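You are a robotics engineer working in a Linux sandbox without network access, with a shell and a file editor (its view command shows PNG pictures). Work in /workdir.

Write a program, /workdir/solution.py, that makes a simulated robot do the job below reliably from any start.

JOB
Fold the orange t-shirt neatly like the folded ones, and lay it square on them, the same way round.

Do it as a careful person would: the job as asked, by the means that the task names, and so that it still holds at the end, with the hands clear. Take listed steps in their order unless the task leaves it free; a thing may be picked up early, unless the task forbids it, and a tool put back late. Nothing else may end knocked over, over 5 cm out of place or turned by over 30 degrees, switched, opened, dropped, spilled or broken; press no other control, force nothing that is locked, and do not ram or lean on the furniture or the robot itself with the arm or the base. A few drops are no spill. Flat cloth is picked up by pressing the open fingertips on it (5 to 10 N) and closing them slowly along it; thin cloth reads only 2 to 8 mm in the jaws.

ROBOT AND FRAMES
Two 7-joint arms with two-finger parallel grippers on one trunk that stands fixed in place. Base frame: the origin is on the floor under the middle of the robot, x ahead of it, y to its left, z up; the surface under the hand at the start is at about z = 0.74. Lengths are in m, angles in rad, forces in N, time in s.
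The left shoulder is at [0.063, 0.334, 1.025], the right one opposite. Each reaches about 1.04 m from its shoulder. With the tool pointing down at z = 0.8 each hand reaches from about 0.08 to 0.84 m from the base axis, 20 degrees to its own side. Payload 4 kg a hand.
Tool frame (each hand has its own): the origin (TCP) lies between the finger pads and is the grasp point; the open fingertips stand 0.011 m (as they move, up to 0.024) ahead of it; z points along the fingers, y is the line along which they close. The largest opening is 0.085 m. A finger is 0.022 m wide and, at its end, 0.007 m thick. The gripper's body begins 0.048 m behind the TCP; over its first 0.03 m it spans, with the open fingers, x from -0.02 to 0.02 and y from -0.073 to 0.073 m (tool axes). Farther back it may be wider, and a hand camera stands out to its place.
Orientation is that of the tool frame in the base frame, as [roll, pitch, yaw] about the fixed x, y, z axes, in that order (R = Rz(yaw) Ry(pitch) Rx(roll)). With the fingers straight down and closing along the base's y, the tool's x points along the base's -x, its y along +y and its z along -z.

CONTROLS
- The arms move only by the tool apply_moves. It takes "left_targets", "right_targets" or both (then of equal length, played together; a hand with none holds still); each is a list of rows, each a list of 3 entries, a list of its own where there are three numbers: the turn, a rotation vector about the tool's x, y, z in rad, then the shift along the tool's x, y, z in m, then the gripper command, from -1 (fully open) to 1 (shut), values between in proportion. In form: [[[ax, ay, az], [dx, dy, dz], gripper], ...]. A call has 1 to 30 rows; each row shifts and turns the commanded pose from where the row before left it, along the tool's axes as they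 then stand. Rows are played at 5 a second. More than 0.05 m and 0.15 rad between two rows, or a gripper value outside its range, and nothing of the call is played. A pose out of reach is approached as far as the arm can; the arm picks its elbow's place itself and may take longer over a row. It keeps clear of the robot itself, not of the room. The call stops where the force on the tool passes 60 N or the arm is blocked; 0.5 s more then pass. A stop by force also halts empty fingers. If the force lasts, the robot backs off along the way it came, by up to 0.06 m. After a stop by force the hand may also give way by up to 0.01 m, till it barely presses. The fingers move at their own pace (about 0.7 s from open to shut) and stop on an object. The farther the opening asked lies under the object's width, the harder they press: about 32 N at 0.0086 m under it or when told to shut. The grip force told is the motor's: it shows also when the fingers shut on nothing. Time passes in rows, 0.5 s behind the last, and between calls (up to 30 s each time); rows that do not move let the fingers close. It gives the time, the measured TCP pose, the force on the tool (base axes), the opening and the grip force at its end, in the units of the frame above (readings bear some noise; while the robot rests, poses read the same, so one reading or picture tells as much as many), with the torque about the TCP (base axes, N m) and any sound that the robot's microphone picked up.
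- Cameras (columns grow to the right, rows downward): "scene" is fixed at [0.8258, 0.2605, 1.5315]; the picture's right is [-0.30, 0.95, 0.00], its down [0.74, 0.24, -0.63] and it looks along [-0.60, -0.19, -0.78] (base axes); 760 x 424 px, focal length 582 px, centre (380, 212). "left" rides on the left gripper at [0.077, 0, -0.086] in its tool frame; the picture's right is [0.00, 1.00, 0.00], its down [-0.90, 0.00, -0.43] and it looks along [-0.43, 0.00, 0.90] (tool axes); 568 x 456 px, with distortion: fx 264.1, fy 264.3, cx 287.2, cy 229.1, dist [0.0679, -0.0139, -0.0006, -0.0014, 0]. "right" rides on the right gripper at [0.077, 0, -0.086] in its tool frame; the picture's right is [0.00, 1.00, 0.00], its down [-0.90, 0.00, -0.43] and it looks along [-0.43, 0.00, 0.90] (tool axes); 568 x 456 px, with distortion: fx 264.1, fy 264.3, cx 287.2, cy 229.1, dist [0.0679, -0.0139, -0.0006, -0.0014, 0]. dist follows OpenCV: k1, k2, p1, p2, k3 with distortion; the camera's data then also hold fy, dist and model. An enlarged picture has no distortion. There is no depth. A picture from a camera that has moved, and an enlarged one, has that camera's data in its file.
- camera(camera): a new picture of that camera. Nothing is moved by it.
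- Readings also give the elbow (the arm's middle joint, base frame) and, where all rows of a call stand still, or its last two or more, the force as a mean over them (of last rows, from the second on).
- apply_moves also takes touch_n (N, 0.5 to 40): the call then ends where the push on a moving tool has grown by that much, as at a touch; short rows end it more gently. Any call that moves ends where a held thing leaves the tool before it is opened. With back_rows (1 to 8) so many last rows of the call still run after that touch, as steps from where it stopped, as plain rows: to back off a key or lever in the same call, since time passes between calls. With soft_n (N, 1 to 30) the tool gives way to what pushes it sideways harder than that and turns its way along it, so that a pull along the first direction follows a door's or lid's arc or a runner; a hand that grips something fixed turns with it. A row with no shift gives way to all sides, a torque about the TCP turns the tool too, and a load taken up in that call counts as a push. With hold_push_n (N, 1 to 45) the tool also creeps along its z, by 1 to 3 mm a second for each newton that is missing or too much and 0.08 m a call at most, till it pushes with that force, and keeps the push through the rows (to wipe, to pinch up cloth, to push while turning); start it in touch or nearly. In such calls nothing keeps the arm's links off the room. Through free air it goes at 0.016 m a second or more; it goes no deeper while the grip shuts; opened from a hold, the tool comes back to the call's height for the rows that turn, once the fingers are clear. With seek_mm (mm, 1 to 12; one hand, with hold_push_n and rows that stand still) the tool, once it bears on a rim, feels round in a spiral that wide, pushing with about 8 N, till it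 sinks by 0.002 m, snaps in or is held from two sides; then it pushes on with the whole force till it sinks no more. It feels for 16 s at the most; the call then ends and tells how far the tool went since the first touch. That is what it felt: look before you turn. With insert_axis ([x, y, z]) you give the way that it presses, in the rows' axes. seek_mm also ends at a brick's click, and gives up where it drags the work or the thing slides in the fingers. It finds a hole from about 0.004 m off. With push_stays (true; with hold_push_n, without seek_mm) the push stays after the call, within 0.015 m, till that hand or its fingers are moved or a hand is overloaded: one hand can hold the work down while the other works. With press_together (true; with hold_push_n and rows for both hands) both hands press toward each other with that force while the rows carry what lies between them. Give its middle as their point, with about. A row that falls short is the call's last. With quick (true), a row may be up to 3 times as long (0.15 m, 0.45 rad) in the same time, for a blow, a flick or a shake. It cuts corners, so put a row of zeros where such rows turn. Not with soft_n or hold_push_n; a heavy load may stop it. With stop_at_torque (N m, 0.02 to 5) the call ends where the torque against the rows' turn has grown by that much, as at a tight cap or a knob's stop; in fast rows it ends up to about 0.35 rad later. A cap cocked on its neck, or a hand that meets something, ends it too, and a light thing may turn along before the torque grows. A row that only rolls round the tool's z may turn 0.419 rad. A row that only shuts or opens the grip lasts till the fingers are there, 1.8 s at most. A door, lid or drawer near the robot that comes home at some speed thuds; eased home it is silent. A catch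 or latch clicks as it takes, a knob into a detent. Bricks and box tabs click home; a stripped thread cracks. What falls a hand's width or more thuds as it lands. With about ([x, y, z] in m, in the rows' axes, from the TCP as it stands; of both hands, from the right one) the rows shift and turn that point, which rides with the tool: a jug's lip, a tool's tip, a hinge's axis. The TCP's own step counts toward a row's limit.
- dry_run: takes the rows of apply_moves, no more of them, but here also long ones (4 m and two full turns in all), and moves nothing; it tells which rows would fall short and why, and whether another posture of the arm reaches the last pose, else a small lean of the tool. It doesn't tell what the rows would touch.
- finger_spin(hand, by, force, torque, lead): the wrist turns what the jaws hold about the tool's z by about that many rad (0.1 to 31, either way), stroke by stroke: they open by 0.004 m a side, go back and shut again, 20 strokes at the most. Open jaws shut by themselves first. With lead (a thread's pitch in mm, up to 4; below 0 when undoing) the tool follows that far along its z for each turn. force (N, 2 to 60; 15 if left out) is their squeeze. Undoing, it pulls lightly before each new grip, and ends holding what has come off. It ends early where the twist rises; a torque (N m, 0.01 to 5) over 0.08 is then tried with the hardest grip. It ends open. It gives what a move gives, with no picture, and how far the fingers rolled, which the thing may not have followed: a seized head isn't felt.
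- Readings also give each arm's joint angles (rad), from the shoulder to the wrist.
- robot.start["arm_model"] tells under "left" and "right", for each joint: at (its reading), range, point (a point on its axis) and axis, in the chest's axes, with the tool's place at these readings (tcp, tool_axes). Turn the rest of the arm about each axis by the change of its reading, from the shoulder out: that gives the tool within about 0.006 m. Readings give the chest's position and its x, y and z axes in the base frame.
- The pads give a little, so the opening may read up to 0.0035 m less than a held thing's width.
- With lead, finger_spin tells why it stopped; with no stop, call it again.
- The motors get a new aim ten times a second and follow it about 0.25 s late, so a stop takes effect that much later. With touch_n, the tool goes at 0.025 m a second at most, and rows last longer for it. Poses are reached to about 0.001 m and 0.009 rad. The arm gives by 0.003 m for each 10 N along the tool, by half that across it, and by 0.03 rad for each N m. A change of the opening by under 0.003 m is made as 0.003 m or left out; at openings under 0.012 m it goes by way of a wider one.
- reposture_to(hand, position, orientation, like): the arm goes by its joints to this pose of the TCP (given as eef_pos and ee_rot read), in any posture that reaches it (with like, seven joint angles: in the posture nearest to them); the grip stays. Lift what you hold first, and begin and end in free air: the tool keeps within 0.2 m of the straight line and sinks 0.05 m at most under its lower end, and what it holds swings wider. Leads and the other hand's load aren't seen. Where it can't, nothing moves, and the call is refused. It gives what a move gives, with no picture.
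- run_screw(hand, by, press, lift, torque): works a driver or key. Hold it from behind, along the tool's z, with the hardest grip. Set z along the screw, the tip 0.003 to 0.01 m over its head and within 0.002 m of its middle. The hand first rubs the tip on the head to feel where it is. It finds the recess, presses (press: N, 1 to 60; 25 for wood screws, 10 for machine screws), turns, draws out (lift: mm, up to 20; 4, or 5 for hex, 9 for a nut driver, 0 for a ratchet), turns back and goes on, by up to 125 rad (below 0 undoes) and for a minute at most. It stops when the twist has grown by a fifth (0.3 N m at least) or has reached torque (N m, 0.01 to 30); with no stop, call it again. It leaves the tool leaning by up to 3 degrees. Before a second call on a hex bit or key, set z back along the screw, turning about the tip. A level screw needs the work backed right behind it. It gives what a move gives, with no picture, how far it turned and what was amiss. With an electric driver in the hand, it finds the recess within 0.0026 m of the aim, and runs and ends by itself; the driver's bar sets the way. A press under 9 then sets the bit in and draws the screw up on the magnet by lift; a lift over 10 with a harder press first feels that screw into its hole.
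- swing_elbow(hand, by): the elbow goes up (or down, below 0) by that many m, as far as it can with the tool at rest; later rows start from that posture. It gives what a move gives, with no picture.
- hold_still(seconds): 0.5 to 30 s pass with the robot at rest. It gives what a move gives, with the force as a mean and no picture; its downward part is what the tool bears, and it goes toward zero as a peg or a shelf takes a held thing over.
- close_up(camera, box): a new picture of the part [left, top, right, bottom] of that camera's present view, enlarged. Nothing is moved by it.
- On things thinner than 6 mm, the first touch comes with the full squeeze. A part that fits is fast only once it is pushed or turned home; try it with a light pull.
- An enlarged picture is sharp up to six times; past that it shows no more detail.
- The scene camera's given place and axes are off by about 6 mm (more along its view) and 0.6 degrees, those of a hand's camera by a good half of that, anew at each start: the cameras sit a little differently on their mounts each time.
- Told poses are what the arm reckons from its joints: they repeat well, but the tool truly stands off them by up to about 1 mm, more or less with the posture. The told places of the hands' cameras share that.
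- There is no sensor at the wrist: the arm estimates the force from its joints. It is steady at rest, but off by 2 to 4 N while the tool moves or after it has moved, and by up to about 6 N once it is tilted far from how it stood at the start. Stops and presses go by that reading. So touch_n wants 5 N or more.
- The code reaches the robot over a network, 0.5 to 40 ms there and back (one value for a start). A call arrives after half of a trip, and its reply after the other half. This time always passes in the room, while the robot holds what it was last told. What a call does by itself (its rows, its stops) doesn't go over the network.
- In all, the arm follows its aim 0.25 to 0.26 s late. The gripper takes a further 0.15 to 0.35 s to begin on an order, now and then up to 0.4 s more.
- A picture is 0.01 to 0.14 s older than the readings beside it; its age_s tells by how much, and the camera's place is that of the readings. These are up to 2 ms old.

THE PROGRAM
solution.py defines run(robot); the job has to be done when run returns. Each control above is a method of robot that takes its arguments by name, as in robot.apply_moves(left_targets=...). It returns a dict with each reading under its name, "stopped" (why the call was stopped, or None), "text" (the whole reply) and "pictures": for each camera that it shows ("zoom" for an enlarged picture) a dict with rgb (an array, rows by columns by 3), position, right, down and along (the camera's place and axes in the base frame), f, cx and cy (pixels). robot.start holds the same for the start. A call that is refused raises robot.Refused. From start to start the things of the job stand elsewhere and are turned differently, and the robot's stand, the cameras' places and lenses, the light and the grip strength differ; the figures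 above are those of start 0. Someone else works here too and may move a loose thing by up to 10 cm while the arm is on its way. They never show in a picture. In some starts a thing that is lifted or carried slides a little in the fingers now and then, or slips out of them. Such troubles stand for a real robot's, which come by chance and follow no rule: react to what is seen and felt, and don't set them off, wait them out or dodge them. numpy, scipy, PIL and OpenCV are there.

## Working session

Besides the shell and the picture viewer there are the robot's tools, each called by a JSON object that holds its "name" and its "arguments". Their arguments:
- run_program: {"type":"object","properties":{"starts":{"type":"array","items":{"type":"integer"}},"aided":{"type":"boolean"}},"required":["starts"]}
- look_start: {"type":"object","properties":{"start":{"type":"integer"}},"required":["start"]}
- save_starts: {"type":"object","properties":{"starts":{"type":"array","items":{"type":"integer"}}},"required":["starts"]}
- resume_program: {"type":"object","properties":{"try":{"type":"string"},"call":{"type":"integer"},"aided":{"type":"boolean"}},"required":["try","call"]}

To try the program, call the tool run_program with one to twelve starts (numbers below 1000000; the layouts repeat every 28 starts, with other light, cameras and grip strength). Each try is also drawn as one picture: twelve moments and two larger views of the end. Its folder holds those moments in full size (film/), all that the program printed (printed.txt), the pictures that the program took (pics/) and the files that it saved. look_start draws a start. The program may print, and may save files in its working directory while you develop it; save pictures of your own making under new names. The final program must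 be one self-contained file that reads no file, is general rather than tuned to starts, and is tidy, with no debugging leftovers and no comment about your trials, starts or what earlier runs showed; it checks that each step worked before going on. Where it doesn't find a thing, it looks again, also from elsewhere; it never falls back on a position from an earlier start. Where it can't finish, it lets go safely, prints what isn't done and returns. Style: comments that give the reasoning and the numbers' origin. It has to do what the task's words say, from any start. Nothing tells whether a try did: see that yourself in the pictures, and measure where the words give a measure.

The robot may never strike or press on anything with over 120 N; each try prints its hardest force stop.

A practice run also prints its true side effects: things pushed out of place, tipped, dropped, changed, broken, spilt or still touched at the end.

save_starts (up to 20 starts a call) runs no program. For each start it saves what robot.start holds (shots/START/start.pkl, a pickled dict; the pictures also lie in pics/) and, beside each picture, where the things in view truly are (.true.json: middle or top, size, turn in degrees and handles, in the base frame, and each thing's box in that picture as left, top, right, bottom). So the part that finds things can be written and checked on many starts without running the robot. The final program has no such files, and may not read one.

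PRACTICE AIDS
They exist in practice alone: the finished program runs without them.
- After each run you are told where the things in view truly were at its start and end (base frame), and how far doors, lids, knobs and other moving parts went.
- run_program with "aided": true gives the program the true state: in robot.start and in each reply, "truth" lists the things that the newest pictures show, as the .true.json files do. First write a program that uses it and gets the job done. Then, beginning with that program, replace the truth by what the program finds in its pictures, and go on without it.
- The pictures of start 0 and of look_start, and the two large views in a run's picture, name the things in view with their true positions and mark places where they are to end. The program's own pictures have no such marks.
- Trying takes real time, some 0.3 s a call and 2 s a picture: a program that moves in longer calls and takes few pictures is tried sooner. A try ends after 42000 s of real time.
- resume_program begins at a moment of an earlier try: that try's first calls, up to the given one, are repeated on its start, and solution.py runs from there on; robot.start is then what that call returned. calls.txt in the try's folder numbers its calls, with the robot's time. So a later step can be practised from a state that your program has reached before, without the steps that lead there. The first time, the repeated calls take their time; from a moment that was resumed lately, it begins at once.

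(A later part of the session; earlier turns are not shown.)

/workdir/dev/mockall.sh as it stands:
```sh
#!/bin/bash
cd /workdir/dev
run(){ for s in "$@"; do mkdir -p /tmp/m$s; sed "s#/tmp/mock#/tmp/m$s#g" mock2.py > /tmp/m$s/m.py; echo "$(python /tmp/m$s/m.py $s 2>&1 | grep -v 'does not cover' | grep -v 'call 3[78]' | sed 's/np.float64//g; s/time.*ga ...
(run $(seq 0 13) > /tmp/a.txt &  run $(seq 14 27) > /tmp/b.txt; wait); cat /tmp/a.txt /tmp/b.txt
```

```bash
cd /workdir; wc dev/src/d_job.py; head -c 29000 dev/src/d_job.py
```

```text
  541  3978 31637 dev/src/d_job.py

# ---------------------------------------------------------------- the job

# The shirt as it lies flat, measured in pictures from above; a sleeve's tip stands out from the body.
SHIRT_LENGTH, SHIRT_WIDTH, SLEEVE = 0.68, 0.47, 0.07
# A pinch takes the more sheets, the wider and deeper it is: (opening, depth, least reading of the jaws).
# Each sheet adds 0.0014 to the reading, and a pinch doubles what it takes, so the doubled shirt needs most.
LIGHT_PINCH, FULL_PINCH = (0.04, 0.002, 0.0008), (0.07, 0.0035, 0.0054)


class Job:
    def __init__(self, robot):
        self.arms = Arms(robot)
        self.pile = self.corner = None                  # the pile, and the corner by which it is followed
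        self.view = self.shirt = None                   # the last look and the shirt's mask in it
        self.near = self.far = None                     # x of the table's edges
        self.shirt_y = None                             # where to look for the shirt
        self.grasps, self.lifted = {}, False            # the step's pinches, and whether they have lifted
        self.lead = direction(0)                        # the way in which the step draws the shirt out
        self.ways_tried = []                            # (fold line, far hand) of each try at the pile

    # ---- looking

    def scan(self, hand, y):
        """Three overlapping pictures that cover the table's depth."""
        pictures = []
        for x in (0.62, 0.40, 0.90):
            self.arms.travel(hand, *view_pose(hand, (x, y)))
            pictures.append(self.arms.picture(hand))
        return pictures

    def park(self, hand, y):
        self.arms.travel(hand, *view_pose(hand, (0.58, SIDE[hand] * max(0.33, SIDE[hand] * y + 0.45))))

    def calibrate(self, hand):
        """A camera sits a little off its told place, and so shows the table shifted by up to 0.01.
        That shift turns with the hand; two pictures from one spot, a third of a turn apart, give it."""
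        position, turn = view_pose(hand, (0.48, 0.25 * SIDE[hand]))
        eye, spins, pictures = position + turn @ CAMERA_PLACE, rotation(UP, [-60, 60]), []
        for spin in spins:
            self.arms.travel(hand, eye - spin @ turn @ CAMERA_PLACE, spin @ turn)
            pictures.append(self.arms.picture(hand))
        shift = np.linalg.solve((spins[1] - spins[0])[:2, :2], shift_between(pictures, eye[:2]))
        self.arms.camera_offset[hand] = -turn.T @ [*shift, 0]

    def survey(self):
        """Find the table, the pile and the shirt. Of two orange things the squarer is the pile."""
        self.park("right", 0.0)
        for hand in HANDS:
            self.calibrate(hand)
        for left, right in ((0.3, -0.25), (0.5, -0.1), (0.15, -0.45)):
            self.park("right", left)
            pictures = self.scan("left", left) + self.scan("right", right)
            view = TopView(pictures)
            patches = sorted(view.patches()[:2], key=lambda mask: box_of(mask)[3])
            if len(patches) == 2 and all(view.cut_off(mask) < 0.02 for mask in patches):
                self.near, self.far = find_table(pictures, GRID[patches[0] | patches[1]])
                self.shirt_y = GRID[patches[0]][:, 1].mean()
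                if self.look_at_pile(box_of(patches[1])[0]):
                    return
        raise Trouble("the shirt and the pile were not both found")

    def pile_pictures(self, centre):
        """Two pictures 0.16 apart, the second nearer the shoulder, so that it is in reach too."""
        self.park("left", centre[1])
        outward = np.sign(centre[1] - SHOULDER["right"][1])
        position, turn = view_pose("right", centre + [0, 0.08 * outward])
        pictures = []
        for shift in (0.0, -0.16 * outward):
            self.arms.travel("right", position + [0, shift, 0], turn)
            pictures.append(self.arms.picture("right"))
        return pictures

    def look_at_pile(self, rough):
        """Measure the pile; where it isn't wholly in view, centre on what is and look again."""
        for _ in range(3):
            pictures = self.pile_pictures(rough.origin)
            pile = measure_pile(pictures, rough)
            corner = pile and near_right_corner(pictures, pile)
            if corner:
                self.pile, self.corner = pile, corner
                return True
            boxes = [box_of(mask)[0] for mask in TopView(pictures).patches()]
            near = [box for box in boxes if np.linalg.norm(box.origin - rough.origin) < 0.15]
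            if not near:
                break
            rough = near[0]
        return False

    def follow_pile(self):
        """Someone may have moved the pile. Its corner repeats within 3 mm and 1 degree."""
        for _ in range(2):
            pile, old = self.pile, self.corner
            new = near_right_corner(self.pile_pictures(pile.origin), pile)
            if not new or np.linalg.norm(new.origin - old.origin) < 0.008 and abs(new.heading - old.heading) < 2.5:
                return
            origin, heading = new.point(*old.local(pile.origin)), pile.heading + new.heading - old.heading
            self.pile, self.corner = Pile(origin, heading, pile.length, pile.width, pile.top), new

    def look(self):
        """Look at the shirt from above; from elsewhere if it lies to one side or doesn't show."""
        for shift in (0.0, 0.0, 0.3, -0.3):
            y = self.shirt_y + shift
            self.park("right", y)
            view = TopView(self.scan("left", y), pile=self.pile)
            if view.patches():
                self.view, self.shirt = view, view.patches()[0]
                self.shirt_y = GRID[self.shirt][:, 1].mean()
                if abs(self.shirt_y - y) < 0.15:
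                    return
        raise Trouble("the shirt is not to be seen")

    def side_edge(self, frame, side, start, end):
        """The shirt's left (1) or right (-1) edge between two distances behind a frame's origin,
        as (slope, offset) in that frame, or None where the pile or the table's edge hides it."""
        ahead = -np.arange(start, end, 0.01)
        ahead = ahead[frame.point(ahead, 0)[:, 0] > self.near + 0.03]
        return straight_line(ahead, side * self.view.edge(self.shirt, frame.point(ahead, 0), side * frame.left))

    def lies_spread(self):
        """Whether the shirt is as wide as its body and covers half of what it covers when flat."""
        cloth = GRID[self.shirt]
        return np.ptp(cloth[:, 1]) > SHIRT_WIDTH and len(cloth) * CELL ** 2 > 0.5 * SHIRT_WIDTH * SHIRT_LENGTH

    def flat_frame(self):
        """The frame at the collar of the shirt if it lies flat, collar away from the robot; or None."""
        collar = find_collar(self.shirt, 0)[1]
        frame = Frame(collar, 0)
        # Between 0.32 and 0.52 behind the collar the outline is the body's, clear of the sleeves.
        edges = {side: self.side_edge(frame, side, 0.32, 0.52) for side in (1, -1)}
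        edges = {side: np.polyval(line, -0.42) for side, line in edges.items() if line}
        if not edges or len(edges) == 2 and edges[1] - edges[-1] < 0.85 * SHIRT_WIDTH:
            return None
        middle = np.mean([edge - side * SHIRT_WIDTH / 2 for side, edge in edges.items()])
        frame = Frame(collar, azimuth_of([0.42, -middle]))
        # Shoulders that lie flat end 0.03 behind the collar's tips at the fold lines.
        shoulders = self.view.edge(self.shirt, frame.point(0, np.array([-0.5, 0.5]) * self.pile.width), frame.ahead)
        return frame if abs(frame.heading) < 20 and not np.any(shoulders < -0.07) else None

    def doubled_frame(self):
        """The frame on the cross fold, behind the collar, and its distance from the collar;
        None unless the shirt lies doubled to the pile's length."""
        frame, left = Frame(find_collar(self.shirt, 0)[1], 0), np.arange(-0.15, 0.19, 0.01)
        fold = straight_line(left, self.view.edge(self.shirt, frame.point(0, left), -frame.ahead))
        if not fold:
            return None
        heading = np.degrees(np.arctan(fold[0]))
        length = fold[1] * np.cos(np.radians(heading))
        if abs(heading) > 15 or abs(length - self.pile.length) > 0.022:
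            return None
        return Frame(frame.origin - length * direction(heading), heading), length

    def lies_as_seen(self):
        """Whether the outline round both pinches, now seen from close by, is where it was.
        The view from so low differs in up to a fifth of the cells where cloth is heaped."""
        for hand, grasp in self.grasps.items():
            view = TopView([self.arms.picture(hand)], pile=self.pile)
            window = view.seen & self.view.seen & (np.linalg.norm(GRID - grasp.xy, axis=-1) < 0.11)
            window &= GRID[..., 0] > self.near
            if np.count_nonzero(window & (view.orange != self.shirt)) > 0.2 * np.count_nonzero(window):
                return False
        return True

    # ---- pinching, carrying, letting go

    def take(self, plan, pinch):
        """Pinch the shirt with both hands where `plan` says, in its order. If the shirt was moved
        while they were on their way, look and plan anew."""
        self.grasps, confirmed = plan(), False
        for looks_left in (2, 1, 0):
            if max(grasp.excess for grasp in self.grasps.values()) > 0.02:
                raise Trouble("the shirt lies out of reach")
            if next(iter(self.grasps)) == "right":
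                self.park("left", self.shirt_y)
            for hand, grasp in self.grasps.items():
                hover = hover_pose(hand, grasp.xy, TABLE + 0.2, grasp.turn, self.other_arm(hand))
                self.arms.travel(hand, *hover, opening=pinch[0])
                self.arms.unwind(hand, *hover)
                self.arms.go({hand: grasp.pose(0.09)})
            if confirmed or not looks_left or self.lies_as_seen():
                break
            self.rise(0.1)
            self.look()
            earlier, self.grasps = self.grasps, plan()
            confirmed = all(np.linalg.norm(earlier[hand].xy - self.grasps[hand].xy) < 0.015 for hand in HANDS)
        self.pinch(*pinch)

    def other_arm(self, hand):
        other = HANDS[hand == "left"]
        return arm_points(other, *self.arms.aim[other][:2])

    def pinch(self, opening, depth, least):
        """Press the fingertips on the cloth, close them along it and lift by 0.03; a hand that has
        too little lets go and tries wider and deeper, twice at most, as each try leaves a ridge.
        The last rows down are short, to touch gently. A path that ends 2 to 4 mm under the table's
        top presses with 4 to 10 N, as the arm gives. Rows that only close would each wait for the
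        fingers, so they also sway by half a mm."""
        hands = HANDS

        def at(height, width, shift=0.0):
            return {hand: (*self.grasps[hand].pose(height, shift), width) for hand in hands}
        for tries_left in (2, 1, 0):
            rows = round(opening / 0.013)
            closing = [at(-depth, opening * max(0, 1 - row / rows), 0.0005 * (-1) ** row) for row in range(1, rows + 5)]
            self.arms.go(*(at(height, opening) for height in (0.05, 0.016, 0.008, 0.003, -depth)),
                         *closing, at(0.015, 0), at(0.03, 0))
            hands = [hand for hand in HANDS if self.arms.reading[hand + "_gripper_width"] < least]
            if not hands:
                return
            if tries_left:
                opening, depth = min(opening + 0.007, FULL_OPENING), depth + 0.0007
                self.arms.go(at(0.01, 0), *(at(height, opening) for height in (0.01, 0.03, 0.05, 0.05)))
        for hand in hands:
            if not self.arms.holds(hand):
                raise Trouble(f"the {hand} hand cannot pinch the cloth")

    def carry(self, *stops, step=Arms.ROW_SHIFT):
        self.lifted = True
        self.arms.go(*stops, step=step)
        for hand in HANDS:
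            if not self.arms.holds(hand):
                raise Trouble(f"the cloth slipped from the {hand} hand")

    def abreast(self, frame, half, z, turns):
        """The stop with the hands `half` to either side of a frame's origin, and clear of the pile.
        `turns` holds their orientations for a frame that faces along x."""
        stop, other = {}, None
        for hand in HANDS:
            xy = frame.point(0, SIDE[hand] * half)
            height = max(z, self.pile.top + 0.02) if self.pile.covers(xy, 0.02) else z
            floor = self.pile.top if self.pile.covers(xy, 0.15) else TABLE
            stop[hand] = carry_pose(hand, xy, height, rotation(UP, frame.heading) @ turns[hand], floor, other)
            other = arm_points(hand, *stop[hand])
        return stop

    def farthest(self, frame, ahead, half, z, turns):
        """The largest distance along a frame, up to `ahead`, at which both hands reach abreast."""
        for ahead in ahead - np.arange(0, 0.5, 0.01):
            stop = self.abreast(Frame(frame.point(ahead, 0), frame.heading), half, z, turns)
            if all(np.linalg.norm(arm_joints(hand, *stop[hand])[2] - SHOULDER[hand]) <= EASY_SPAN for hand in HANDS):
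                break
        return ahead

    def let_go(self):
        """Open a little and leave sideways over the cloth's edge, so that the finger that is
        inside the fold doesn't lift it."""
        start = {hand: self.arms.aim[hand] for hand in HANDS}
        way_out = ((0, 0.001), (0.001, 0.002), (0.002, 0.003), (0.015, 0.005), (0.025, 0.015), (0.03, 0.035))
        self.arms.go(*({hand: (position + [*(out * self.lead), up], turn, 0.035)
                        for hand, (position, turn, _) in start.items()} for out, up in way_out))
        self.rise(0.08)

    def put_down(self):
        """After trouble. A shirt in the air is laid beside the pile, drawn out the way in which its
        held part belongs, so that it keeps its print up and its collar away."""
        tips = {hand: position + TIP_AHEAD * turn[:, 2] for hand, (position, turn, _) in self.arms.aim.items()}
        if self.lifted:
            middle, place = (tips["left"] + tips["right"]) / 2, np.array([self.near + 0.3, self.lane(0.31)])
            self.shirt_y = place[1]
            way = ((place - 0.15 * self.lead, max(middle[2], TABLE + 0.3)), (place + 0.15 * self.lead, TABLE + 0.06))
            self.arms.go(*({hand: carry_pose(hand, xy + (tips[hand] - middle)[:2], z, tool(grasp.yaw))
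                            for hand, grasp in self.grasps.items()} for xy, z in way))
        if min(opening for _, _, opening in self.arms.aim.values()) < FULL_OPENING:
            self.let_go()

    def rise(self, height):
        """Lift both hands. Where they stand in line, the near one has reached in under the other
        arm, and withdraws toward its own side."""
        stop, other = {}, None
        in_line = abs(self.arms.aim["left"][0][1] - self.arms.aim["right"][0][1]) < 0.15
        for hand in self.grasps:
            position, turn, _ = self.arms.aim[hand]
            tip = position + TIP_AHEAD * turn[:, 2]
            aside = 0.22 * SIDE[hand] if in_line and stop else 0.0
            stop[hand] = hover_pose(hand, tip[:2] + [0, aside], tip[2] + height, turn, other)
            other = arm_points(hand, *stop[hand])
        self.arms.go(stop)

    # ---- the steps

    def lane(self, clearance, least=0.0):
        """The y of a line along x that lies `clearance` left of the pile, and not right of `least`."""
        return max(least, self.pile.corners()[:, 1].max() + clearance)

    def in_reach(self, hand):
        """The part of the shirt that a hand reaches when it leans by 45 degrees at most."""
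        return self.shirt & (np.linalg.norm(GRID - SHOULDER[hand][:2], axis=-1) < 0.94)

    def spread(self):
        """Hang the shirt by its outermost tips and lay it down away from the robot, hem first."""
        def plan():
            # 0.024 inside the outline, both fingers stand on cloth.
            return {hand: Grasp(hand, outermost(self.in_reach(hand), direction(90 * side), 0.024), 90 * side)
                    for hand, side in SIDE.items()}
        self.lead = direction(0)
        self.take(plan, LIGHT_PINCH)
        turns = {hand: tool(self.grasps[hand].yaw) for hand in HANDS}
        line = Frame((0, self.lane(0.31, 0.05)), 0)
        start = self.near + 0.10

        def at(x, height, half=0.26):
            # The sleeve ends are 0.57 apart, less what the pinches gather.
            x = self.farthest(line, min(x, self.far - 0.12), half, TABLE + height, turns)
            return self.abreast(Frame(line.point(x, 0), 0), half, TABLE + height, turns)
        # From the sleeves the hem hangs 0.54 lower. Leading by more than the hands sink drags it flat.
        self.carry(at(start + 0.15, 0.29, 0.24), at(start + 0.03, 0.58), at(start, 0.55), at(start + 0.05, 0.48),
                   at(start + 0.30, 0.36), at(start + 0.50, 0.10), at(start + 0.52, 0.05))
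        self.let_go()
        self.shirt_y = line.origin[1]

    def lay_flat(self):
        """Hang the shirt by its hem corners, swing the collar out and draw the hem back over the table."""
        def plan():
            corners = {hand: outermost(self.shirt, direction(135 * SIDE[hand]), 0.0) for hand in HANDS}
            hem = Frame((0, 0), np.clip(azimuth_of(corners["left"] - corners["right"]) - 90, -30, 30))
            # The fingers close along the hem: 0.016 keeps their width on cloth, 0.012 more their opening.
            return {hand: Grasp(hand, outermost(self.shirt, direction(hem.heading + 135 * SIDE[hand]), 0.016)
                                - SIDE[hand] * 0.012 * hem.left, hem.heading) for hand in HANDS}
        self.lead = direction(180)
        self.take(plan, LIGHT_PINCH)
        hem = self.grasps["left"].xy - self.grasps["right"].xy
        # A corner may lie turned under, so the hem is not pulled wider than it lay. A pinch that reads
        # more than front and back has gathered some of the hem, about 0.01 for each further sheet;
        # unless the hands give that much, the taut hem pulls the cloth out of the jaws.
        gathered = sum(max(0.0, self.arms.reading[hand + "_gripper_width"] - 0.0035) for hand in HANDS) * 0.011 / 0.0014
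        half = (np.clip(np.linalg.norm(hem), SHIRT_WIDTH - 0.12, SHIRT_WIDTH - 0.055) - min(gathered, 0.03)) / 2
        turns = {hand: tool(self.grasps[hand].yaw - np.clip(azimuth_of(hem) - 90, -30, 30)) for hand in HANDS}
        line = Frame((0, self.lane(0.28)), 0)

        def at(x, height):
            return self.abreast(Frame(line.point(x, 0), 0), half, TABLE + height, turns)
        # The collar is to land so far out that the hem stays on the table after a last drag of
        # 0.06. What the reach lacks, a swing makes up: the collar goes on by about 0.35 s times
        # the speed at which the hands stop.
        hang, drag = SHIRT_LENGTH + 0.025, 0.06
        landing = self.near + SHIRT_LENGTH + drag
        turning = self.farthest(line, min(landing - 0.05, self.far - 0.11), half, TABLE + hang, turns)
        step = np.clip((landing - 0.12 - turning) / 0.35 * 0.2, Arms.ROW_SHIFT, 0.09)
        landing = min(landing, turning + 0.35 * step / 0.2)
        self.carry(at(min(GRID[self.shirt][:, 0].min() + 0.1, turning - 0.3), 0.3), at(turning - 0.3, hang))
        self.carry(at(turning, hang), at(turning, hang), at(turning - 0.04, hang - 0.17), step=step)
        # At these distances from the collar the hanging part is taut enough to leave no pleat.
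        # The hands stay 0.22 from the robot's middle; what is slack then falls over the table's edge.
        self.carry(*(at(max(landing - back, 0.22), height)
                     for back, height in ((0.46, 0.33), (drag + 0.57, 0.2), (drag + 0.66, 0.025))))
        self.let_go()
        self.shirt_y = line.origin[1]

    def double(self):
        """Lift the shirt at the cross fold and lay it down again with its lower half underneath."""
        def plan():
            frame = self.flat_frame()
            if not frame:
                raise Trouble("the shirt does not lie flat")
            # The fold's bulge adds to the length.
            fold = Frame(frame.point(0.003 - self.pile.length, 0), frame.heading)
            points, grasps = fold.point(np.linspace(-0.025, 0.025, 6), 0), {}
            for hand in HANDS:
                way = SIDE[hand] * fold.left
                edges = self.view.edge(self.shirt, points, way)
                edge = np.nanmedian(edges) if np.isfinite(edges).any() else SHIRT_WIDTH / 2 - 0.02
                grasps[hand] = Grasp(hand, fold.origin + (edge - 0.018) * way, azimuth_of(way))
            return grasps
        self.lead = direction(180)
        self.take(plan, LIGHT_PINCH)
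        left, right = (self.grasps[hand].xy for hand in HANDS)
        fold, half = Frame((left + right) / 2, azimuth_of(left - right) - 90), np.linalg.norm(left - right) / 2 + 0.002
        turns = {hand: tool(self.grasps[hand].yaw - fold.heading) for hand in HANDS}
        # Beside the pile. Where that is too far left for the right hand, the right flap may lie on the
        # pile, as long as the open fingers have 0.06 between it and the fold line.
        line = Frame((0, min(self.lane(0.26, -0.05), self.lane(self.pile.width / 2 + 0.06, 0.37))), 0)
        hang, end = TABLE + self.pile.length + 0.06, self.near + 0.08
        start = self.farthest(line, end + 0.40, half, hang, turns)

        def at(frame, ahead, z):
            return self.abreast(Frame(frame.point(ahead, 0), frame.heading), half, z, turns)
        # Both halves hang free, and the hands stop gently, so that they don't swing. Then the hands
        # draw back about as fast as they sink, and the cloth stays where it touches.
        self.carry(at(fold, 0.01, TABLE + 0.1), at(fold, 0.04, hang - 0.05),
                   *(at(line, start - before, hang) for before in (0.03, 0.01, 0, 0)))
        self.carry(*(at(line, min(start, end + before), TABLE + height)
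                     for before, height in ((0.38, 0.37), (0.31, 0.28), (0.23, 0.2), (0.06, 0.06), (0, 0.02))))
        self.let_go()
        self.shirt_y = line.origin[1]

    def path_onto_pile(self, grasps, line, length, side):
        """Three legs for the fold line on one side (1 left, -1 right): over the pile, down to the
        pile's opposite edge, and back to its own. Cloth that touches stays where it is while the hands
        go sideways as fast as they sink; so the shirt comes in hanging free, and both later legs run
        at 45 degrees."""
        pile, body = self.pile, self.pile.width
        flap = (SHIRT_WIDTH - body) / 2 + SLEEVE
        middle, edge = (Frame(pile.point(-length / 2, left), pile.heading) for left in (0, -side * body / 2))
        # The first fold is as wide as it is high, and the way back draws it in; so the flap goes 0.02
        # farther out, and 0.016 more at the near end, which the cross fold stiffens.
        over, near_over = 0.02, 0.016
        clear, first = pile.top + body + flap + 0.01, side * (flap - over)
        legs = ([(line, -side * 0.04, TABLE + 0.13), (line, -side * 0.095 - 0.055, clear - 0.1),
                 (middle, body / 2 + 0.025, clear), *((edge, first + before, clear) for before in (0.03, 0.01, 0))],
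                [(edge, side * (across - over), pile.top + body + up)
                 for across, up in ((flap - 0.01, flap - 0.01), (0.08, 0.08), (0.01, 0.01), (0, -0.02))],
                [(edge, side * across, pile.top + height) for across, height in (
                    (0.02, body - 0.035), (0.11, body - 0.115), (0.18, body - 0.195), (body - 0.025, 0.022))])

        def stop_at(x, y, z, heading, leaning):
            stop, other = {}, None
            hanging, high = np.clip((z - pile.top - 0.03) / np.array([0.1, 0.2]), 0, 1)
            for (hand, grasp), taut, sag, out in zip(grasps.items(), (0.003, -0.003), (0.01, 0.0), (0.0, near_over)):
                # A hand that leant forward has pinched with the near corner of its fingertips.
                corner = TIP_HALF_WIDTH * np.clip(grasp.turn[:2, 2] @ line.ahead / 0.25, -1, 1)
                xy = Frame((x, y), heading).point(line.local(grasp.xy)[0] + taut + (1 - leaning) * corner,
                                                  -side * (1 - leaning) * high * out)
                turn = tool(grasp.yaw + heading - line.heading, leaning * grasp.lean)
                # A near hand that tips forward by 15 degrees pleats the cross fold; so it reaches across by rolling.
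                aside = bearing(hand, xy) - heading
                toward = heading + 90 * np.sign(aside) if other is not None and abs(aside) > 35 else None
                position, turn = carry_pose(hand, xy, z, turn, pile.top + 0.02, other, toward)
                # The shirt must hang square. The far end, which bears the sleeves, sags by 0.01; and where
                # the jaws are rolled by 30 degrees or more, the way round the lower finger takes 0.015.
                rolled = min(1.0, 2 * abs(turn[2, 1]))
                stop[hand] = position + UP * hanging * (sag - 0.015 * rolled), turn
                other = arm_points(hand, *stop[hand])
            return stop
        # The hands straighten up on their way to the pile, where the arms have more room.
        # A hand's lean must suit every place on the way, so the stops lie 0.08 apart at most.
        last, path = None, []
        for leg in legs:
            path.append([])
            for frame, left, z in leg:
                station = np.array([*frame.point(0, left), z, frame.heading, frame is line])
                last = station if last is None else last
                count = int(np.linalg.norm((station - last)[:3]) / 0.08) + 1
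                path[-1] += [stop_at(*between) for between in np.linspace(last, station, count + 1)[1:]]
                last = station
        return path

    def fold_onto_pile(self):
        """Hang the doubled shirt by one of its long fold lines and lay it on the pile in a zigzag.
        The hands stand in line; of both fold lines and both orders of the hands, the easiest is taken."""
        legs, failed = None, list(self.ways_tried)

        def plan():
            nonlocal legs
            doubled = self.doubled_frame()
            if not doubled:
                raise Trouble("the shirt does not lie doubled")
            frame, length = doubled
            options = []
            for side, (far, near) in product((1, -1), (HANDS[::-1], HANDS)):
                line = Frame(frame.point(0, side * (self.pile.width / 2 + 0.003)), frame.heading)
                # The far pinch must take the lower half too, which ends at the hem.
                shoulder = self.view.edge(self.shirt, line.origin[None], line.ahead)[0]
                far_end = np.nanmin([shoulder, SHIRT_LENGTH - length - 0.006])
                grasps = {far: Grasp(far, line.point(far_end - 0.03, 0), line.heading)}
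                above = arm_points(far, *grasps[far].pose(0.06))
                grasps[near] = Grasp(near, line.point(0.022, 0), line.heading, other=above)
                if any(self.pile.covers(grasp.xy, 0.045) for grasp in grasps.values()):
                    continue
                path = self.path_onto_pile(grasps, line, length, side)
                excess = max(max(strain(far, *stop[far]), strain(near, *stop[near], arm_points(far, *stop[far])))
                             for leg in path for stop in leg)
                # At the pile's right edge the left hand would lean low over the shirt, so that way
                # costs more; a way that has failed comes last.
                cost = excess + sum(grasp.cost for grasp in grasps.values())
                cost += 0.04 * (side == -1) + 0.1 * failed.count((side, far))
                options.append((cost, grasps, path, (side, far)))
            if not options:
                raise Trouble("the shirt lies too far on the pile to be pinched")
            _, grasps, legs, way = min(options, key=lambda option: option[0])
            self.ways_tried.append(way)
            self.lead = way[0] * self.pile.left
            return grasps
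        self.take(plan, FULL_PINCH)
        self.carry(*legs[0])
        for leg in legs[1:]:
            self.carry(*leg, step=0.03)
        self.let_go()

    # ---- the order of the steps, with their checks

    def check_packet(self):
        """Seen from above, nothing may lie over 0.025 outside the pile (pictures add 0.003), and the collar
        must be in the middle; 0.025 inside the pile's edges the cloth must now be a shirt's thickness higher."""
        pile, pictures = self.pile, self.pile_pictures(self.pile.origin)
        mask = TopView(pictures, pile.top + 0.015).patch_at(pile.origin)
        if mask is None or np.any(mask & ~polygon_mask(pile.corners(0.028))):
            raise Trouble("the shirt lies on the pile, but stands out over its edges")
        if abs(pile.local(find_collar(mask, pile.heading)[1])[1]) > 0.035:
       
```

```bash
cd /workdir; tail -c 2800 dev/src/d_job.py; cd dev; time ./mockall.sh 2>&1 | tail -40
```

```text
      raise Trouble("the shirt lies on the pile, but stands out over its edges")
        if abs(pile.local(find_collar(mask, pile.heading)[1])[1]) > 0.035:
            raise Trouble("the shirt lies on the pile, but its collar is not in the middle")
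        inner = pile.width / 2 - 0.025
        strips = ((-inner, 0.024 - inner), (inner - 0.024, inner))
        if min(height_of(pictures, pile, (-0.14, 0.1), strip) for strip in strips) < pile.top + 0.01:
            raise Trouble("the shirt lies on the pile, but does not cover it")

    def do(self):
        """Before each step, look whether the last one left the shirt as this one needs it. If not, or
        if the shirt was dropped, the round begins anew with spreading; four rounds are allowed for."""
        steps = (self.spread, self.lay_flat, self.double, self.fold_onto_pile)
        ready = (lambda: True, self.lies_spread, self.flat_frame, self.doubled_frame)
        self.survey()
        done, failed, again = 0, None, False
        for count in range(4 * len(steps)):
            if count:
                self.follow_pile()
            self.look()
            if not ready[done]():
                print(f"The shirt is not ready for {steps[done].__name__}.")
                # Where it lies lengthwise but askew, its hem corners show, and laying it flat gets a second try.
                again = done == 2 and not again and np.ptp(GRID[self.shirt][:, 0]) > 0.8 * SHIRT_LENGTH
                done = 1 if again else 0
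            step, self.lifted = steps[done], False
            try:
                step()
                done, failed = done + 1, None
            except Trouble as trouble:
                print(f"In {step.__name__}: {trouble}.")
                self.put_down()
                # A shirt that wasn't lifted lies as it did, and the step gets a second try.
                done, failed = 0 if self.lifted or failed == step else done, step
            if done == len(steps):
                return self.check_packet()
        raise Trouble("the shirt is not folded and not on the pile")

    def give_up(self):
        """Open both hands where they are, and lift them clear if they are low."""
        try:
            for height in (0.0, 0.0, 0.0, 0.1):
                self.arms.go({hand: (position + UP * height * (position[2] < TABLE + 0.2), turn, FULL_OPENING)
                              for hand, (position, turn, _) in self.arms.aim.items()})
        except (Trouble, self.arms.robot.Refused) as trouble:
            print(f"The hands could not be lifted clear: {trouble}.")


def run(robot):
    job = Job(robot)
    try:
        job.do()
        print("The shirt lies folded on the pile.")
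    except (Trouble, robot.Refused) as trouble:
        print(f"Not done: {trouble}.")
        job.give_up()
start 0  ((0.118), 116) cpu 8   1 right 0.014 0.006 6 27 0 6| 1 left 0.005 0.005 0 0 0 0| -1 right 0.047 0.007 0 0 0 0| -1 left 0.042 0.002 0 0 0 0| 1 left| END 
  SHORT call 46 phase 1 left 0.004 5 [0.862 0.405 0.849] [-0.09  1.38  0.33  0.03 -0.33  1.47 -1.47] start 1  ((0.126), 117) cpu 8   1 right 0.008 0.005 0 18 0 0| 1 left 0.0 0.0 0 0 0 0| -1 right 0.046 0.006 0 0 0 0| -1 left 0.041 0.001 0 0 0 0| 1 left| END 
start 2  ((0.105), 113) cpu 8   1 right 0.02 0.006 6 33 0 12| 1 left 0.007 0.007 0 0 0 0| -1 right 0.044 0.004 0 0 0 0| -1 left 0.04 0.0 0 6 0 0| 1 left| END 
start 3  ((0.123), 115) cpu 11   1 right 0.013 0.006 6 24 0 3| 1 left 0.002 0.002 0 0 0 0| -1 right 0.047 0.007 0 0 0 0| -1 left 0.042 0.002 0 0 0 0| 1 left| END 
  SHORT call 46 phase 1 left 0.003 5 [0.862 0.385 0.848] [-0.07  1.38  0.3   0.03 -0.3   1.47 -1.49] start 4  ((0.132), 115) cpu 9   1 right 0.01 0.008 0 15 0 0| 1 left 0.0 0.0 0 0 0 0| -1 right 0.046 0.006 0 0 0 0| -1 left 0.04 0.0 0 0 0 0| 1 left| END 
  SHORT call 45 phase 1 left 0.005 5 [0.909 0.375 0.847] [-0.06  1.41 -0.07  0.03  0.07  1.3  -1.52] start 5  ((0.132), 115) cpu 9   1 right 0.009 0.005 0 21 0 3| 1 left 0.0 0.0 0 0 0 0| -1 right 0.046 0.006 0 0 0 0| -1 left 0.04 0.0 0 0 0 0| 1 left| END 
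start 6  ((0.108), 114) cpu 9   1 right 0.119 0.006 6 36 -132 42| 1 left 0.004 0.004 0 0 0 0| -1 right 0.045 0.005 0 0 0 0| -1 left 0.044 0.004 0 0 0 0| 1 left| END 
start 7  ((0.11), 113) cpu 9   1 right 0.012 0.005 6 24 0 6| 1 left 0.003 0.003 0 0 0 0| -1 right 0.043 0.003 0 0 0 0| -1 left 0.041 0.0 0 12 0 0| 1 left| END 
start 8  ((0.104), 113) cpu 11   1 right 0.026 0.006 12 39 0 15| 1 left 0.002 0.002 0 0 0 0| -1 right 0.046 0.006 0 0 0 0| -1 left 0.041 0.001 0 0 0 0| 1 left| END 
start 9  ((0.121), 114) cpu 10   1 right 0.014 0.006 6 27 0 6| 1 left 0.001 0.001 0 0 0 0| -1 right 0.048 0.008 0 0 0 0| -1 left 0.043 0.003 0 0 0 0| 1 left| END 
start 10  ((0.122), 129) cpu 12   1 right 0.009 0.005 6 18 0 0| 1 left 0.053 0.053 0 0 0 0| -1 right 0.044 0.004 0 0 0 0| -1 left 0.084 0.041 0 15 0 0| 1 right| END 
start 11  ((0.134), 122) cpu 13   1 right 0.142 0.003 0.052 48 60 0 0| 1 left 0.068 0.004 0 0 36 60| -1 right 0.056 0.002 6 33 0 15| -1 left 0.052 0.004 0 0 12 21| -1 left| END 
  SHORT call 46 phase 1 right 0.003 5 [ 0.861 -0.182  0.849] [ 0.18  1.39  0.26  0.03 -0.27  1.43 -1.75] start 12  ((0.142), 128) cpu 12   1 right 0.007 0.007 0 6 0 0| 1 left 0.016 0.016 0 0 0 0| -1 right 0.048 0.008 0 0 0 0| -1 left 0.043 0.003 0 0 0 0| 1 right| END 
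start 13  ((0.129), 113) cpu 11   1 right 0.015 0.004 6 30 0 9| 1 left 0.029 0.029 0 0 0 0| -1 right 0.043 0.003 0 0 0 0| -1 left 0.058 0.017 0 9 0 0| 1 right| END 
  SHORT call 45 phase 1 left 0.003 5 [0.907 0.31  0.847] [ 0.03  1.4   0.23  0.03 -0.24  1.31 -1.59]   SHORT call 124 phase 3 left 0.008 10 [ 0.435 -0.654  1.015] [ 1.2   1.57 -0.09  0.03  0.04 -0.03 -1.53] start 14  ((0.131), 120) cpu 8   1 right 0.04 0.04 0 9 0 0| 1 left 0.057 0.057 0 0 0 0| -1 right 0.046 0.006 0 0 0 0| -1 left 0.068 0.027 0 9 0 0| 1 right| END 
start 15  ((0.102), 73) cpu 8   1 right 0.216 0.02 0.096 54 60 0 0| 1 left 0.1 0.003 0 0 54 57| -1 right 0.064 0.004 12 39 0 15| -1 left 0.064 0.002 0 0 24 30| -1 left| END 
  SHORT call 46 phase 1 left 0.004 5 [0.909 0.31  0.847] [ 0.03  1.4   0.25  0.03 -0.25  1.31 -1.59] start 16  ((0.127), 132) cpu 9   1 right 0.006 0.006 0 9 0 0| 1 left 0.042 0.042 0 0 0 0| -1 right 0.045 0.005 0 0 0 0| -1 left 0.061 0.019 0 12 0 0| 1 right| END 
  SHORT call 45 phase 1 left 0.004 5 [0.862 0.392 0.848] [-0.08  1.38  0.19  0.03 -0.19  1.47 -1.49]   SHORT call 45 phase 1 right 0.003 5 [ 0.861 -0.127  0.849] [ 0.25  1.39  0.23  0.03 -0.23  1.39 -1.81] start 17  ((0.113), 113) cpu 11   1 right 0.009 0.006 6 15 0 0| 1 left 0.004 0.004 0 0 0 0| -1 right 0.05 0.01 0 0 0 0| -1 left 0.04 0.0 0 0 0 0| 1 left| END 
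  SHORT call 45 phase 1 left 0.004 5 [0.909 0.31  0.847] [ 0.02  1.41 -0.01  0.03  0.01  1.3  -1.59] start 18  ((0.128), 117) cpu 10   1 right 0.019 0.019 0 3 0 0| 1 left 0.086 0.086 0 0 0 0| -1 right 0.044 0.004 0 0 0 0| -1 left 0.106 0.063 0 15 0 0| 1 right| END 
  SHORT call 46 phase 1 left 0.004 5 [0.858 0.675 0.848] [-0.4   1.41  0.34  0.03 -0.34  1.23 -1.16] start 19  ((0.15), 133) cpu 9   1 right 0.103 0.002 54 60 0 0| 1 left 0.121 0.002 0 0 66 48| -1 right 0.044 0.001 6 15 0 0| -1 left 0.045 0.005 0 0 0 0| -1 right| END 
start 20  ((0.132), 131) cpu 9   1 right 0.007 0.007 0 0 0 0| 1 left 0.058 0.058 0 0 0 0| -1 right 0.048 0.008 0 0 0 0| -1 left 0.079 0.037 0 12 0 0| 1 right| END 
start 21  ((0.138), 119) cpu 9   1 right 0.005 0.005 0 0 0 0| 1 left 0.053 0.053 0 0 0 0| -1 right 0.045 0.005 0 0 0 0| -1 left 0.075 0.035 0 3 0 0| 1 right| END 
start 22  ((0.126), 132) cpu 11   1 right 0.006 0.006 0 0 0 0| 1 left 0.032 0.032 0 0 0 0| -1 right 0.045 0.005 0 0 0 0| -1 left 0.046 0.006 0 3 0 0| 1 right| END 
  SHORT call 46 phase 1 left 0.004 5 [0.907 0.377 0.847] [-0.05  1.4   0.3   0.03 -0.3   1.31 -1.51] start 23  ((0.135), 114) cpu 10   1 right 0.011 0.007 0 21 0 3| 1 left 0.0 0.0 0 0 0 0| -1 right 0.046 0.006 0 0 0 0| -1 left 0.041 0.001 0 0 0 0| 1 left| END 
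  SHORT call 47 phase 1 left 0.004 5 [0.862 0.405 0.849] [-0.09  1.38  0.34  0.03 -0.34  1.47 -1.47] start 24  ((0.125), 116) cpu 12   1 right 0.011 0.007 6 18 0 0| 1 left 0.0 0.0 0 0 0 0| -1 right 0.047 0.007 0 0 0 0| -1 left 0.041 0.001 0 0 0 0| 1 left| END 
  SHORT call 46 phase 1 left 0.005 5 [0.955 0.431 0.846] [-0.11  1.44  0.3   0.03 -0.31  1.1  -1.45] start 25  ((0.096), 113) cpu 11   1 right 0.054 0.006 6 39 -36 18| 1 left 0.005 0.005 0 0 0 0| -1 right 0.044 0.004 0 0 0 0| -1 left 0.041 0.001 0 3 0 0| 1 left| END 
start 26  ((0.131), 119) cpu 12   1 right 0.023 0.022 0 12 0 0| 1 left 0.102 0.102 0 0 0 0| -1 right 0.045 0.005 0 0 0 0| -1 left 0.131 0.083 0 27 0 9| 1 right| END 
start 27  ((0.109), 115) cpu 11   1 right 0.126 0.013 6 36 -132 42| 1 left 0.005 0.005 0 0 0 0| -1 right 0.046 0.006 0 0 0 0| -1 left 0.04 0.0 0 0 0 0| 1 left| END 
real	2m33.076s
user	4m42.413s
sys	0m17.032s
```

```bash
cd /workdir; cp dev/final.py solution.py; cp -r dev/src dev/old/src_038; python -c "import ast;ast.parse(open('solution.py').read())"
```

```text
(no output)
```

{"name": "run_program", "arguments": {"starts": [3026,3028,3030,3031,3033,3034,3035,3036,3037,3040,3042,3044]}}

```text
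start 3026: the program ran to its end; ended at 234 s after 123 calls; force stops 0; side effects: none; picture: runs/038_start3026/film.png
truly, at the start (base frame, m): orange t-shirt middle [0.569, 0.113, 0.764], its own corners (two of the hem, then the upper outer ends) [[0.41, 0.195, 0.742], [0.355, 0.1, 0.755], [0.636, -0.072, 0.741], [0.493, 0.196, 0.775]], the middle of its top edge [0.723, 0.124, 0.742], 27% lying open; folded orange t-shirt middle [0.58, -0.353, 0.769], turned -73.0 degrees; folded orange t-shirt middle [0.584, -0.359, 0.749], turned -76.0 degrees
truly, at the end (base frame, m): orange t-shirt middle [0.568, -0.354, 0.791], its own corners (two of the hem, then the upper outer ends) [[0.695, -0.254, 0.781], [0.717, -0.353, 0.781], [0.629, -0.344, 0.78], [0.622, -0.395, 0.794]], the middle of its top edge [0.738, -0.297, 0.781], 28% lying open; folded orange t-shirt middle [0.58, -0.353, 0.769], turned -73.0 degrees
The shirt lies folded on the pile.

start 3028: the program ran to its end; ended at 244 s after 126 calls; force stops 0; side effects: none; picture: runs/038_start3028/film.png
truly, at the start (base frame, m): orange t-shirt middle [0.478, 0.056, 0.764], its own corners (two of the hem, then the upper outer ends) [[0.327, 0.153, 0.742], [0.264, 0.064, 0.754], [0.526, -0.135, 0.741], [0.41, 0.145, 0.775]], the middle of its top edge [0.632, 0.05, 0.742], 27% lying open; folded orange t-shirt middle [0.488, -0.363, 0.769], turned -76.0 degrees; folded orange t-shirt middle [0.493, -0.366, 0.749], turned -79.0 degrees
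truly, at the end (base frame, m): orange t-shirt middle [0.468, -0.369, 0.794], its own corners (two of the hem, then the upper outer ends) [[0.581, -0.268, 0.783], [0.578, -0.336, 0.789], [0.538, -0.35, 0.78], [0.533, -0.403, 0.798]], the middle of its top edge [0.646, -0.329, 0.781], 27% lying open; folded orange t-shirt middle [0.488, -0.363, 0.769], turned -76.0 degrees
The shirt lies folded on the pile.

start 3030: the program ran to its end; ended at 236 s after 125 calls; force stops 0; side effects: none; picture: runs/038_start3030/film.png
truly, at the start (base frame, m): orange t-shirt middle [0.519, 0.134, 0.764], its own corners (two of the hem, then the upper outer ends) [[0.373, 0.239, 0.742], [0.305, 0.153, 0.755], [0.557, -0.059, 0.741], [0.455, 0.227, 0.775]], the middle of its top edge [0.672, 0.121, 0.742], 27% lying open; folded orange t-shirt middle [0.578, -0.305, 0.769], turned -73.0 degrees; folded orange t-shirt middle [0.582, -0.312, 0.749], turned -76.0 degrees
truly, at the end (base frame, m): orange t-shirt middle [0.559, -0.316, 0.792], its own corners (two of the hem, then the upper outer ends) [[0.686, -0.199, 0.781], [0.68, -0.273, 0.785], [0.612, -0.309, 0.78], [0.622, -0.332, 0.804]], the middle of its top edge [0.73, -0.264, 0.781], 28% lying open; folded orange t-shirt middle [0.578, -0.305, 0.769], turned -73.0 degrees
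The shirt lies folded on the pile.

start 3031: the program ran to its end; ended at 241 s after 125 calls; force stops 0; side effects: none; picture: runs/038_start3031/film.png
truly, at the start (base frame, m): orange t-shirt middle [0.573, 0.064, 0.764], its own corners (two of the hem, then the upper outer ends) [[0.424, 0.164, 0.742], [0.359, 0.075, 0.755], [0.618, -0.127, 0.741], [0.507, 0.155, 0.775]], the middle of its top edge [0.727, 0.057, 0.742], 27% lying open; folded orange t-shirt middle [0.539, -0.369, 0.769], turned -87.0 degrees; folded orange t-shirt middle [0.544, -0.374, 0.749], turned -89.0 degrees
truly, at the end (base frame, m): orange t-shirt middle [0.538, -0.371, 0.792], its own corners (two of the hem, then the upper outer ends) [[0.68, -0.289, 0.781], [0.662, -0.402, 0.78], [0.615, -0.411, 0.78], [0.565, -0.408, 0.797]], the middle of its top edge [0.717, -0.351, 0.781], 29% lying open; folded orange t-shirt middle [0.539, -0.369, 0.769], turned -87.0 degrees
The shirt lies folded on the pile.

start 3033: the program ran to its end; ended at 234 s after 126 calls; force stops 0; side effects: none; picture: runs/038_start3033/film.png
truly, at the start (base frame, m): orange t-shirt middle [0.509, 0.091, 0.764], its own corners (two of the hem, then the upper outer ends) [[0.37, 0.203, 0.742], [0.297, 0.121, 0.755], [0.538, -0.104, 0.741], [0.451, 0.187, 0.775]], the middle of its top edge [0.662, 0.069, 0.742], 27% lying open; folded orange t-shirt middle [0.489, -0.334, 0.769], turned -78.0 degrees; folded orange t-shirt middle [0.494, -0.335, 0.749], turned -81.0 degrees
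truly, at the end (base frame, m): orange t-shirt middle [0.468, -0.339, 0.793], its own corners (two of the hem, then the upper outer ends) [[0.596, -0.256, 0.781], [0.605, -0.323, 0.781], [0.509, -0.325, 0.78], [0.517, -0.374, 0.802]], the middle of its top edge [0.641, -0.299, 0.781], 27% lying open; folded orange t-shirt middle [0.489, -0.334, 0.769], turned -78.0 degrees
The shirt lies folded on the pile.

start 3034: the program ran to its end; ended at 240 s after 125 calls; force stops 0; side effects: none; picture: runs/038_start3034/film.png
truly, at the start (base frame, m): orange t-shirt middle [0.55, 0.036, 0.764], its own corners (two of the hem, then the upper outer ends) [[0.4, 0.134, 0.742], [0.336, 0.044, 0.755], [0.598, -0.155, 0.741], [0.482, 0.126, 0.775]], the middle of its top edge [0.704, 0.03, 0.742], 27% lying open; folded orange t-shirt middle [0.571, -0.409, 0.769], turned -99.0 degrees; folded orange t-shirt middle [0.574, -0.419, 0.749], turned -101.0 degrees
truly, at the end (base frame, m): orange t-shirt middle [0.554, -0.409, 0.792], its own corners (two of the hem, then the upper outer ends) [[0.689, -0.379, 0.783], [0.683, -0.482, 0.781], [0.615, -0.425, 0.78], [0.612, -0.45, 0.801]], the middle of its top edge [0.731, -0.432, 0.781], 29% lying open; folded orange t-shirt middle [0.571, -0.409, 0.769], turned -99.0 degrees
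The shirt lies folded on the pile.

start 3035: the program ran to its end; ended at 257 s after 130 calls; force stops 0; side effects: none; picture: runs/038_start3035/film.png
truly, at the start (base frame, m): orange t-shirt middle [0.61, 0.335, 0.764], its own corners (two of the hem, then the upper outer ends) [[0.457, 0.43, 0.742], [0.395, 0.34, 0.755], [0.661, 0.145, 0.741], [0.54, 0.424, 0.775]], the middle of its top edge [0.764, 0.333, 0.742], 27% lying open; folded orange t-shirt middle [0.615, -0.103, 0.769], turned -99.0 degrees; folded orange t-shirt middle [0.618, -0.113, 0.749], turned -101.0 degrees
truly, at the end (base frame, m): orange t-shirt middle [0.609, -0.107, 0.79], its own corners (two of the hem, then the upper outer ends) [[0.781, -0.055, 0.781], [0.72, -0.174, 0.78], [0.659, -0.111, 0.791], [0.689, -0.091, 0.78]], the middle of its top edge [0.784, -0.142, 0.781], 30% lying open; folded orange t-shirt middle [0.615, -0.103, 0.769], turned -99.0 degrees
The shirt lies folded on the pile.

start 3036: the program ran to its end; ended at 250 s after 126 calls; force stops 0; side effects: none; picture: runs/038_start3036/film.png
truly, at the start (base frame, m): orange t-shirt middle [0.484, 0.038, 0.764], its own corners (two of the hem, then the upper outer ends) [[0.342, 0.148, 0.742], [0.271, 0.064, 0.755], [0.516, -0.156, 0.741], [0.424, 0.134, 0.775]], the middle of its top edge [0.637, 0.02, 0.742], 27% lying open; folded orange t-shirt middle [0.505, -0.408, 0.769], turned -102.0 degrees; folded orange t-shirt middle [0.506, -0.414, 0.749], turned -105.0 degrees
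truly, at the end (base frame, m): orange t-shirt middle [0.493, -0.406, 0.794], its own corners (two of the hem, then the upper outer ends) [[0.649, -0.356, 0.781], [0.611, -0.423, 0.78], [0.58, -0.418, 0.78], [0.519, -0.448, 0.801]], the middle of its top edge [0.67, -0.439, 0.781], 27% lying open; folded orange t-shirt middle [0.505, -0.408, 0.769], turned -102.0 degrees
The shirt lies folded on the pile.

start 3037: the program ran to its end; ended at 231 s after 124 calls; force stops 0; side effects: none; picture: runs/038_start3037/film.png
truly, at the start (base frame, m): orange t-shirt middle [0.569, 0.112, 0.764], its own corners (two of the hem, then the upper outer ends) [[0.416, 0.204, 0.742], [0.355, 0.113, 0.755], [0.624, -0.077, 0.741], [0.499, 0.199, 0.775]], the middle of its top edge [0.724, 0.111, 0.742], 27% lying open; folded orange t-shirt middle [0.618, -0.347, 0.769], turned -98.0 degrees; folded orange t-shirt middle [0.621, -0.358, 0.749], turned -101.0 degrees
truly, at the end (base frame, m): orange t-shirt middle [0.613, -0.342, 0.793], its own corners (two of the hem, then the upper outer ends) [[0.726, -0.272, 0.784], [0.736, -0.354, 0.781], [0.682, -0.343, 0.78], [0.622, -0.382, 0.807]], the middle of its top edge [0.79, -0.362, 0.781], 27% lying open; folded orange t-shirt middle [0.618, -0.347, 0.769], turned -98.0 degrees
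The shirt lies folded on the pile.

start 3040: the program ran to its end; ended at 239 s after 127 calls; force stops 0; side effects: none; picture: runs/038_start3040/film.png
truly, at the start (base frame, m): orange t-shirt middle [0.521, -0.011, 0.764], its own corners (two of the hem, then the upper outer ends) [[0.364, 0.077, 0.742], [0.306, -0.016, 0.755], [0.581, -0.198, 0.741], [0.447, 0.075, 0.775]], the middle of its top edge [0.675, -0.006, 0.742], 27% lying open; folded orange t-shirt middle [0.531, -0.421, 0.769], turned -84.0 degrees; folded orange t-shirt middle [0.536, -0.423, 0.749], turned -87.0 degrees
truly, at the end (base frame, m): orange t-shirt middle [0.517, -0.424, 0.792], its own corners (two of the hem, then the upper outer ends) [[0.65, -0.322, 0.781], [0.637, -0.425, 0.786], [0.604, -0.443, 0.78], [0.567, -0.441, 0.798]], the middle of its top edge [0.7, -0.397, 0.781], 29% lying open; folded orange t-shirt middle [0.531, -0.421, 0.769], turned -84.0 degrees
The shirt lies folded on the pile.

start 3042: the program ran to its end; ended at 236 s after 124 calls; force stops 0; side effects: none; picture: runs/038_start3042/film.png
truly, at the start (base frame, m): orange t-shirt middle [0.544, 0.0, 0.764], its own corners (two of the hem, then the upper outer ends) [[0.406, 0.116, 0.742], [0.332, 0.035, 0.755], [0.568, -0.195, 0.741], [0.487, 0.098, 0.775]], the middle of its top edge [0.696, -0.024, 0.742], 27% lying open; folded orange t-shirt middle [0.564, -0.453, 0.769], turned -83.0 degrees; folded orange t-shirt middle [0.569, -0.453, 0.749], turned -85.0 degrees
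truly, at the end (base frame, m): orange t-shirt middle [0.55, -0.457, 0.791], its own corners (two of the hem, then the upper outer ends) [[0.678, -0.372, 0.781], [0.707, -0.473, 0.785], [0.639, -0.456, 0.78], [0.599, -0.492, 0.803]], the middle of its top edge [0.727, -0.429, 0.781], 29% lying open; folded orange t-shirt middle [0.564, -0.453, 0.769], turned -83.0 degrees
The shirt lies folded on the pile.

start 3044: the program ran to its end; ended at 243 s after 129 calls; force stops 0; side effects: none; picture: runs/038_start3044/film.png
truly, at the start (base frame, m): orange t-shirt middle [0.472, -0.022, 0.764], its own corners (two of the hem, then the upper outer ends) [[0.326, 0.081, 0.742], [0.259, -0.006, 0.755], [0.513, -0.215, 0.741], [0.408, 0.07, 0.775]], the middle of its top edge [0.626, -0.034, 0.742], 27% lying open; folded orange t-shirt middle [0.497, -0.461, 0.769], turned -91.0 degrees; folded orange t-shirt middle [0.503, -0.472, 0.749], turned -94.0 degrees
truly, at the end (base frame, m): orange t-shirt middle [0.474, -0.47, 0.791], its own corners (two of the hem, then the upper outer ends) [[0.62, -0.397, 0.781], [0.582, -0.5, 0.781], [0.536, -0.502, 0.78], [0.541, -0.5, 0.802]], the middle of its top edge [0.656, -0.461, 0.781], 30% lying open
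The shirt lies folded on the pile.
```

```bash
cd /workdir; cat dev/fin2.py; python dev/fin2.py 038 3026 3028 3030 3031 3033 3034
```

```text
# fin2.py RUN [starts]: the packet from above (two last right pictures), with the true pile box (no log needed)
import sys,re
exec(open('/workdir/dev/fin.py').read().split("if __name__")[0])
out=[]
for d in sorted(glob.glob(f'/workdir/runs/{sys.argv[1]}_start*'),key=lambda d:int(d.split('start')[1])):
    s=int(d.split('start')[1])
    if len(sys.argv)>2 and str(s) not in sys.argv[2:]: continue
    P=truth_pile(s); pile=Pile(P['centre'][:2],P['yaw']+90,0.372,0.286,0.779)
    r=[load(f) for f in sorted(glob.glob(d+'/pics/*right.png'))[-2:]]
    im,px=fine(r,pile,0.795)
    im=np.clip(im*(200/np.percentile(im[...,0],80)),0,255).astype(np.uint8)
    cv2.polylines(im,[px(pile.corners())],True,(0,255,255),1)
    out.append(label(im,f'{s} ({s%28})'))
save('p.jpg',tile(out,4))
```

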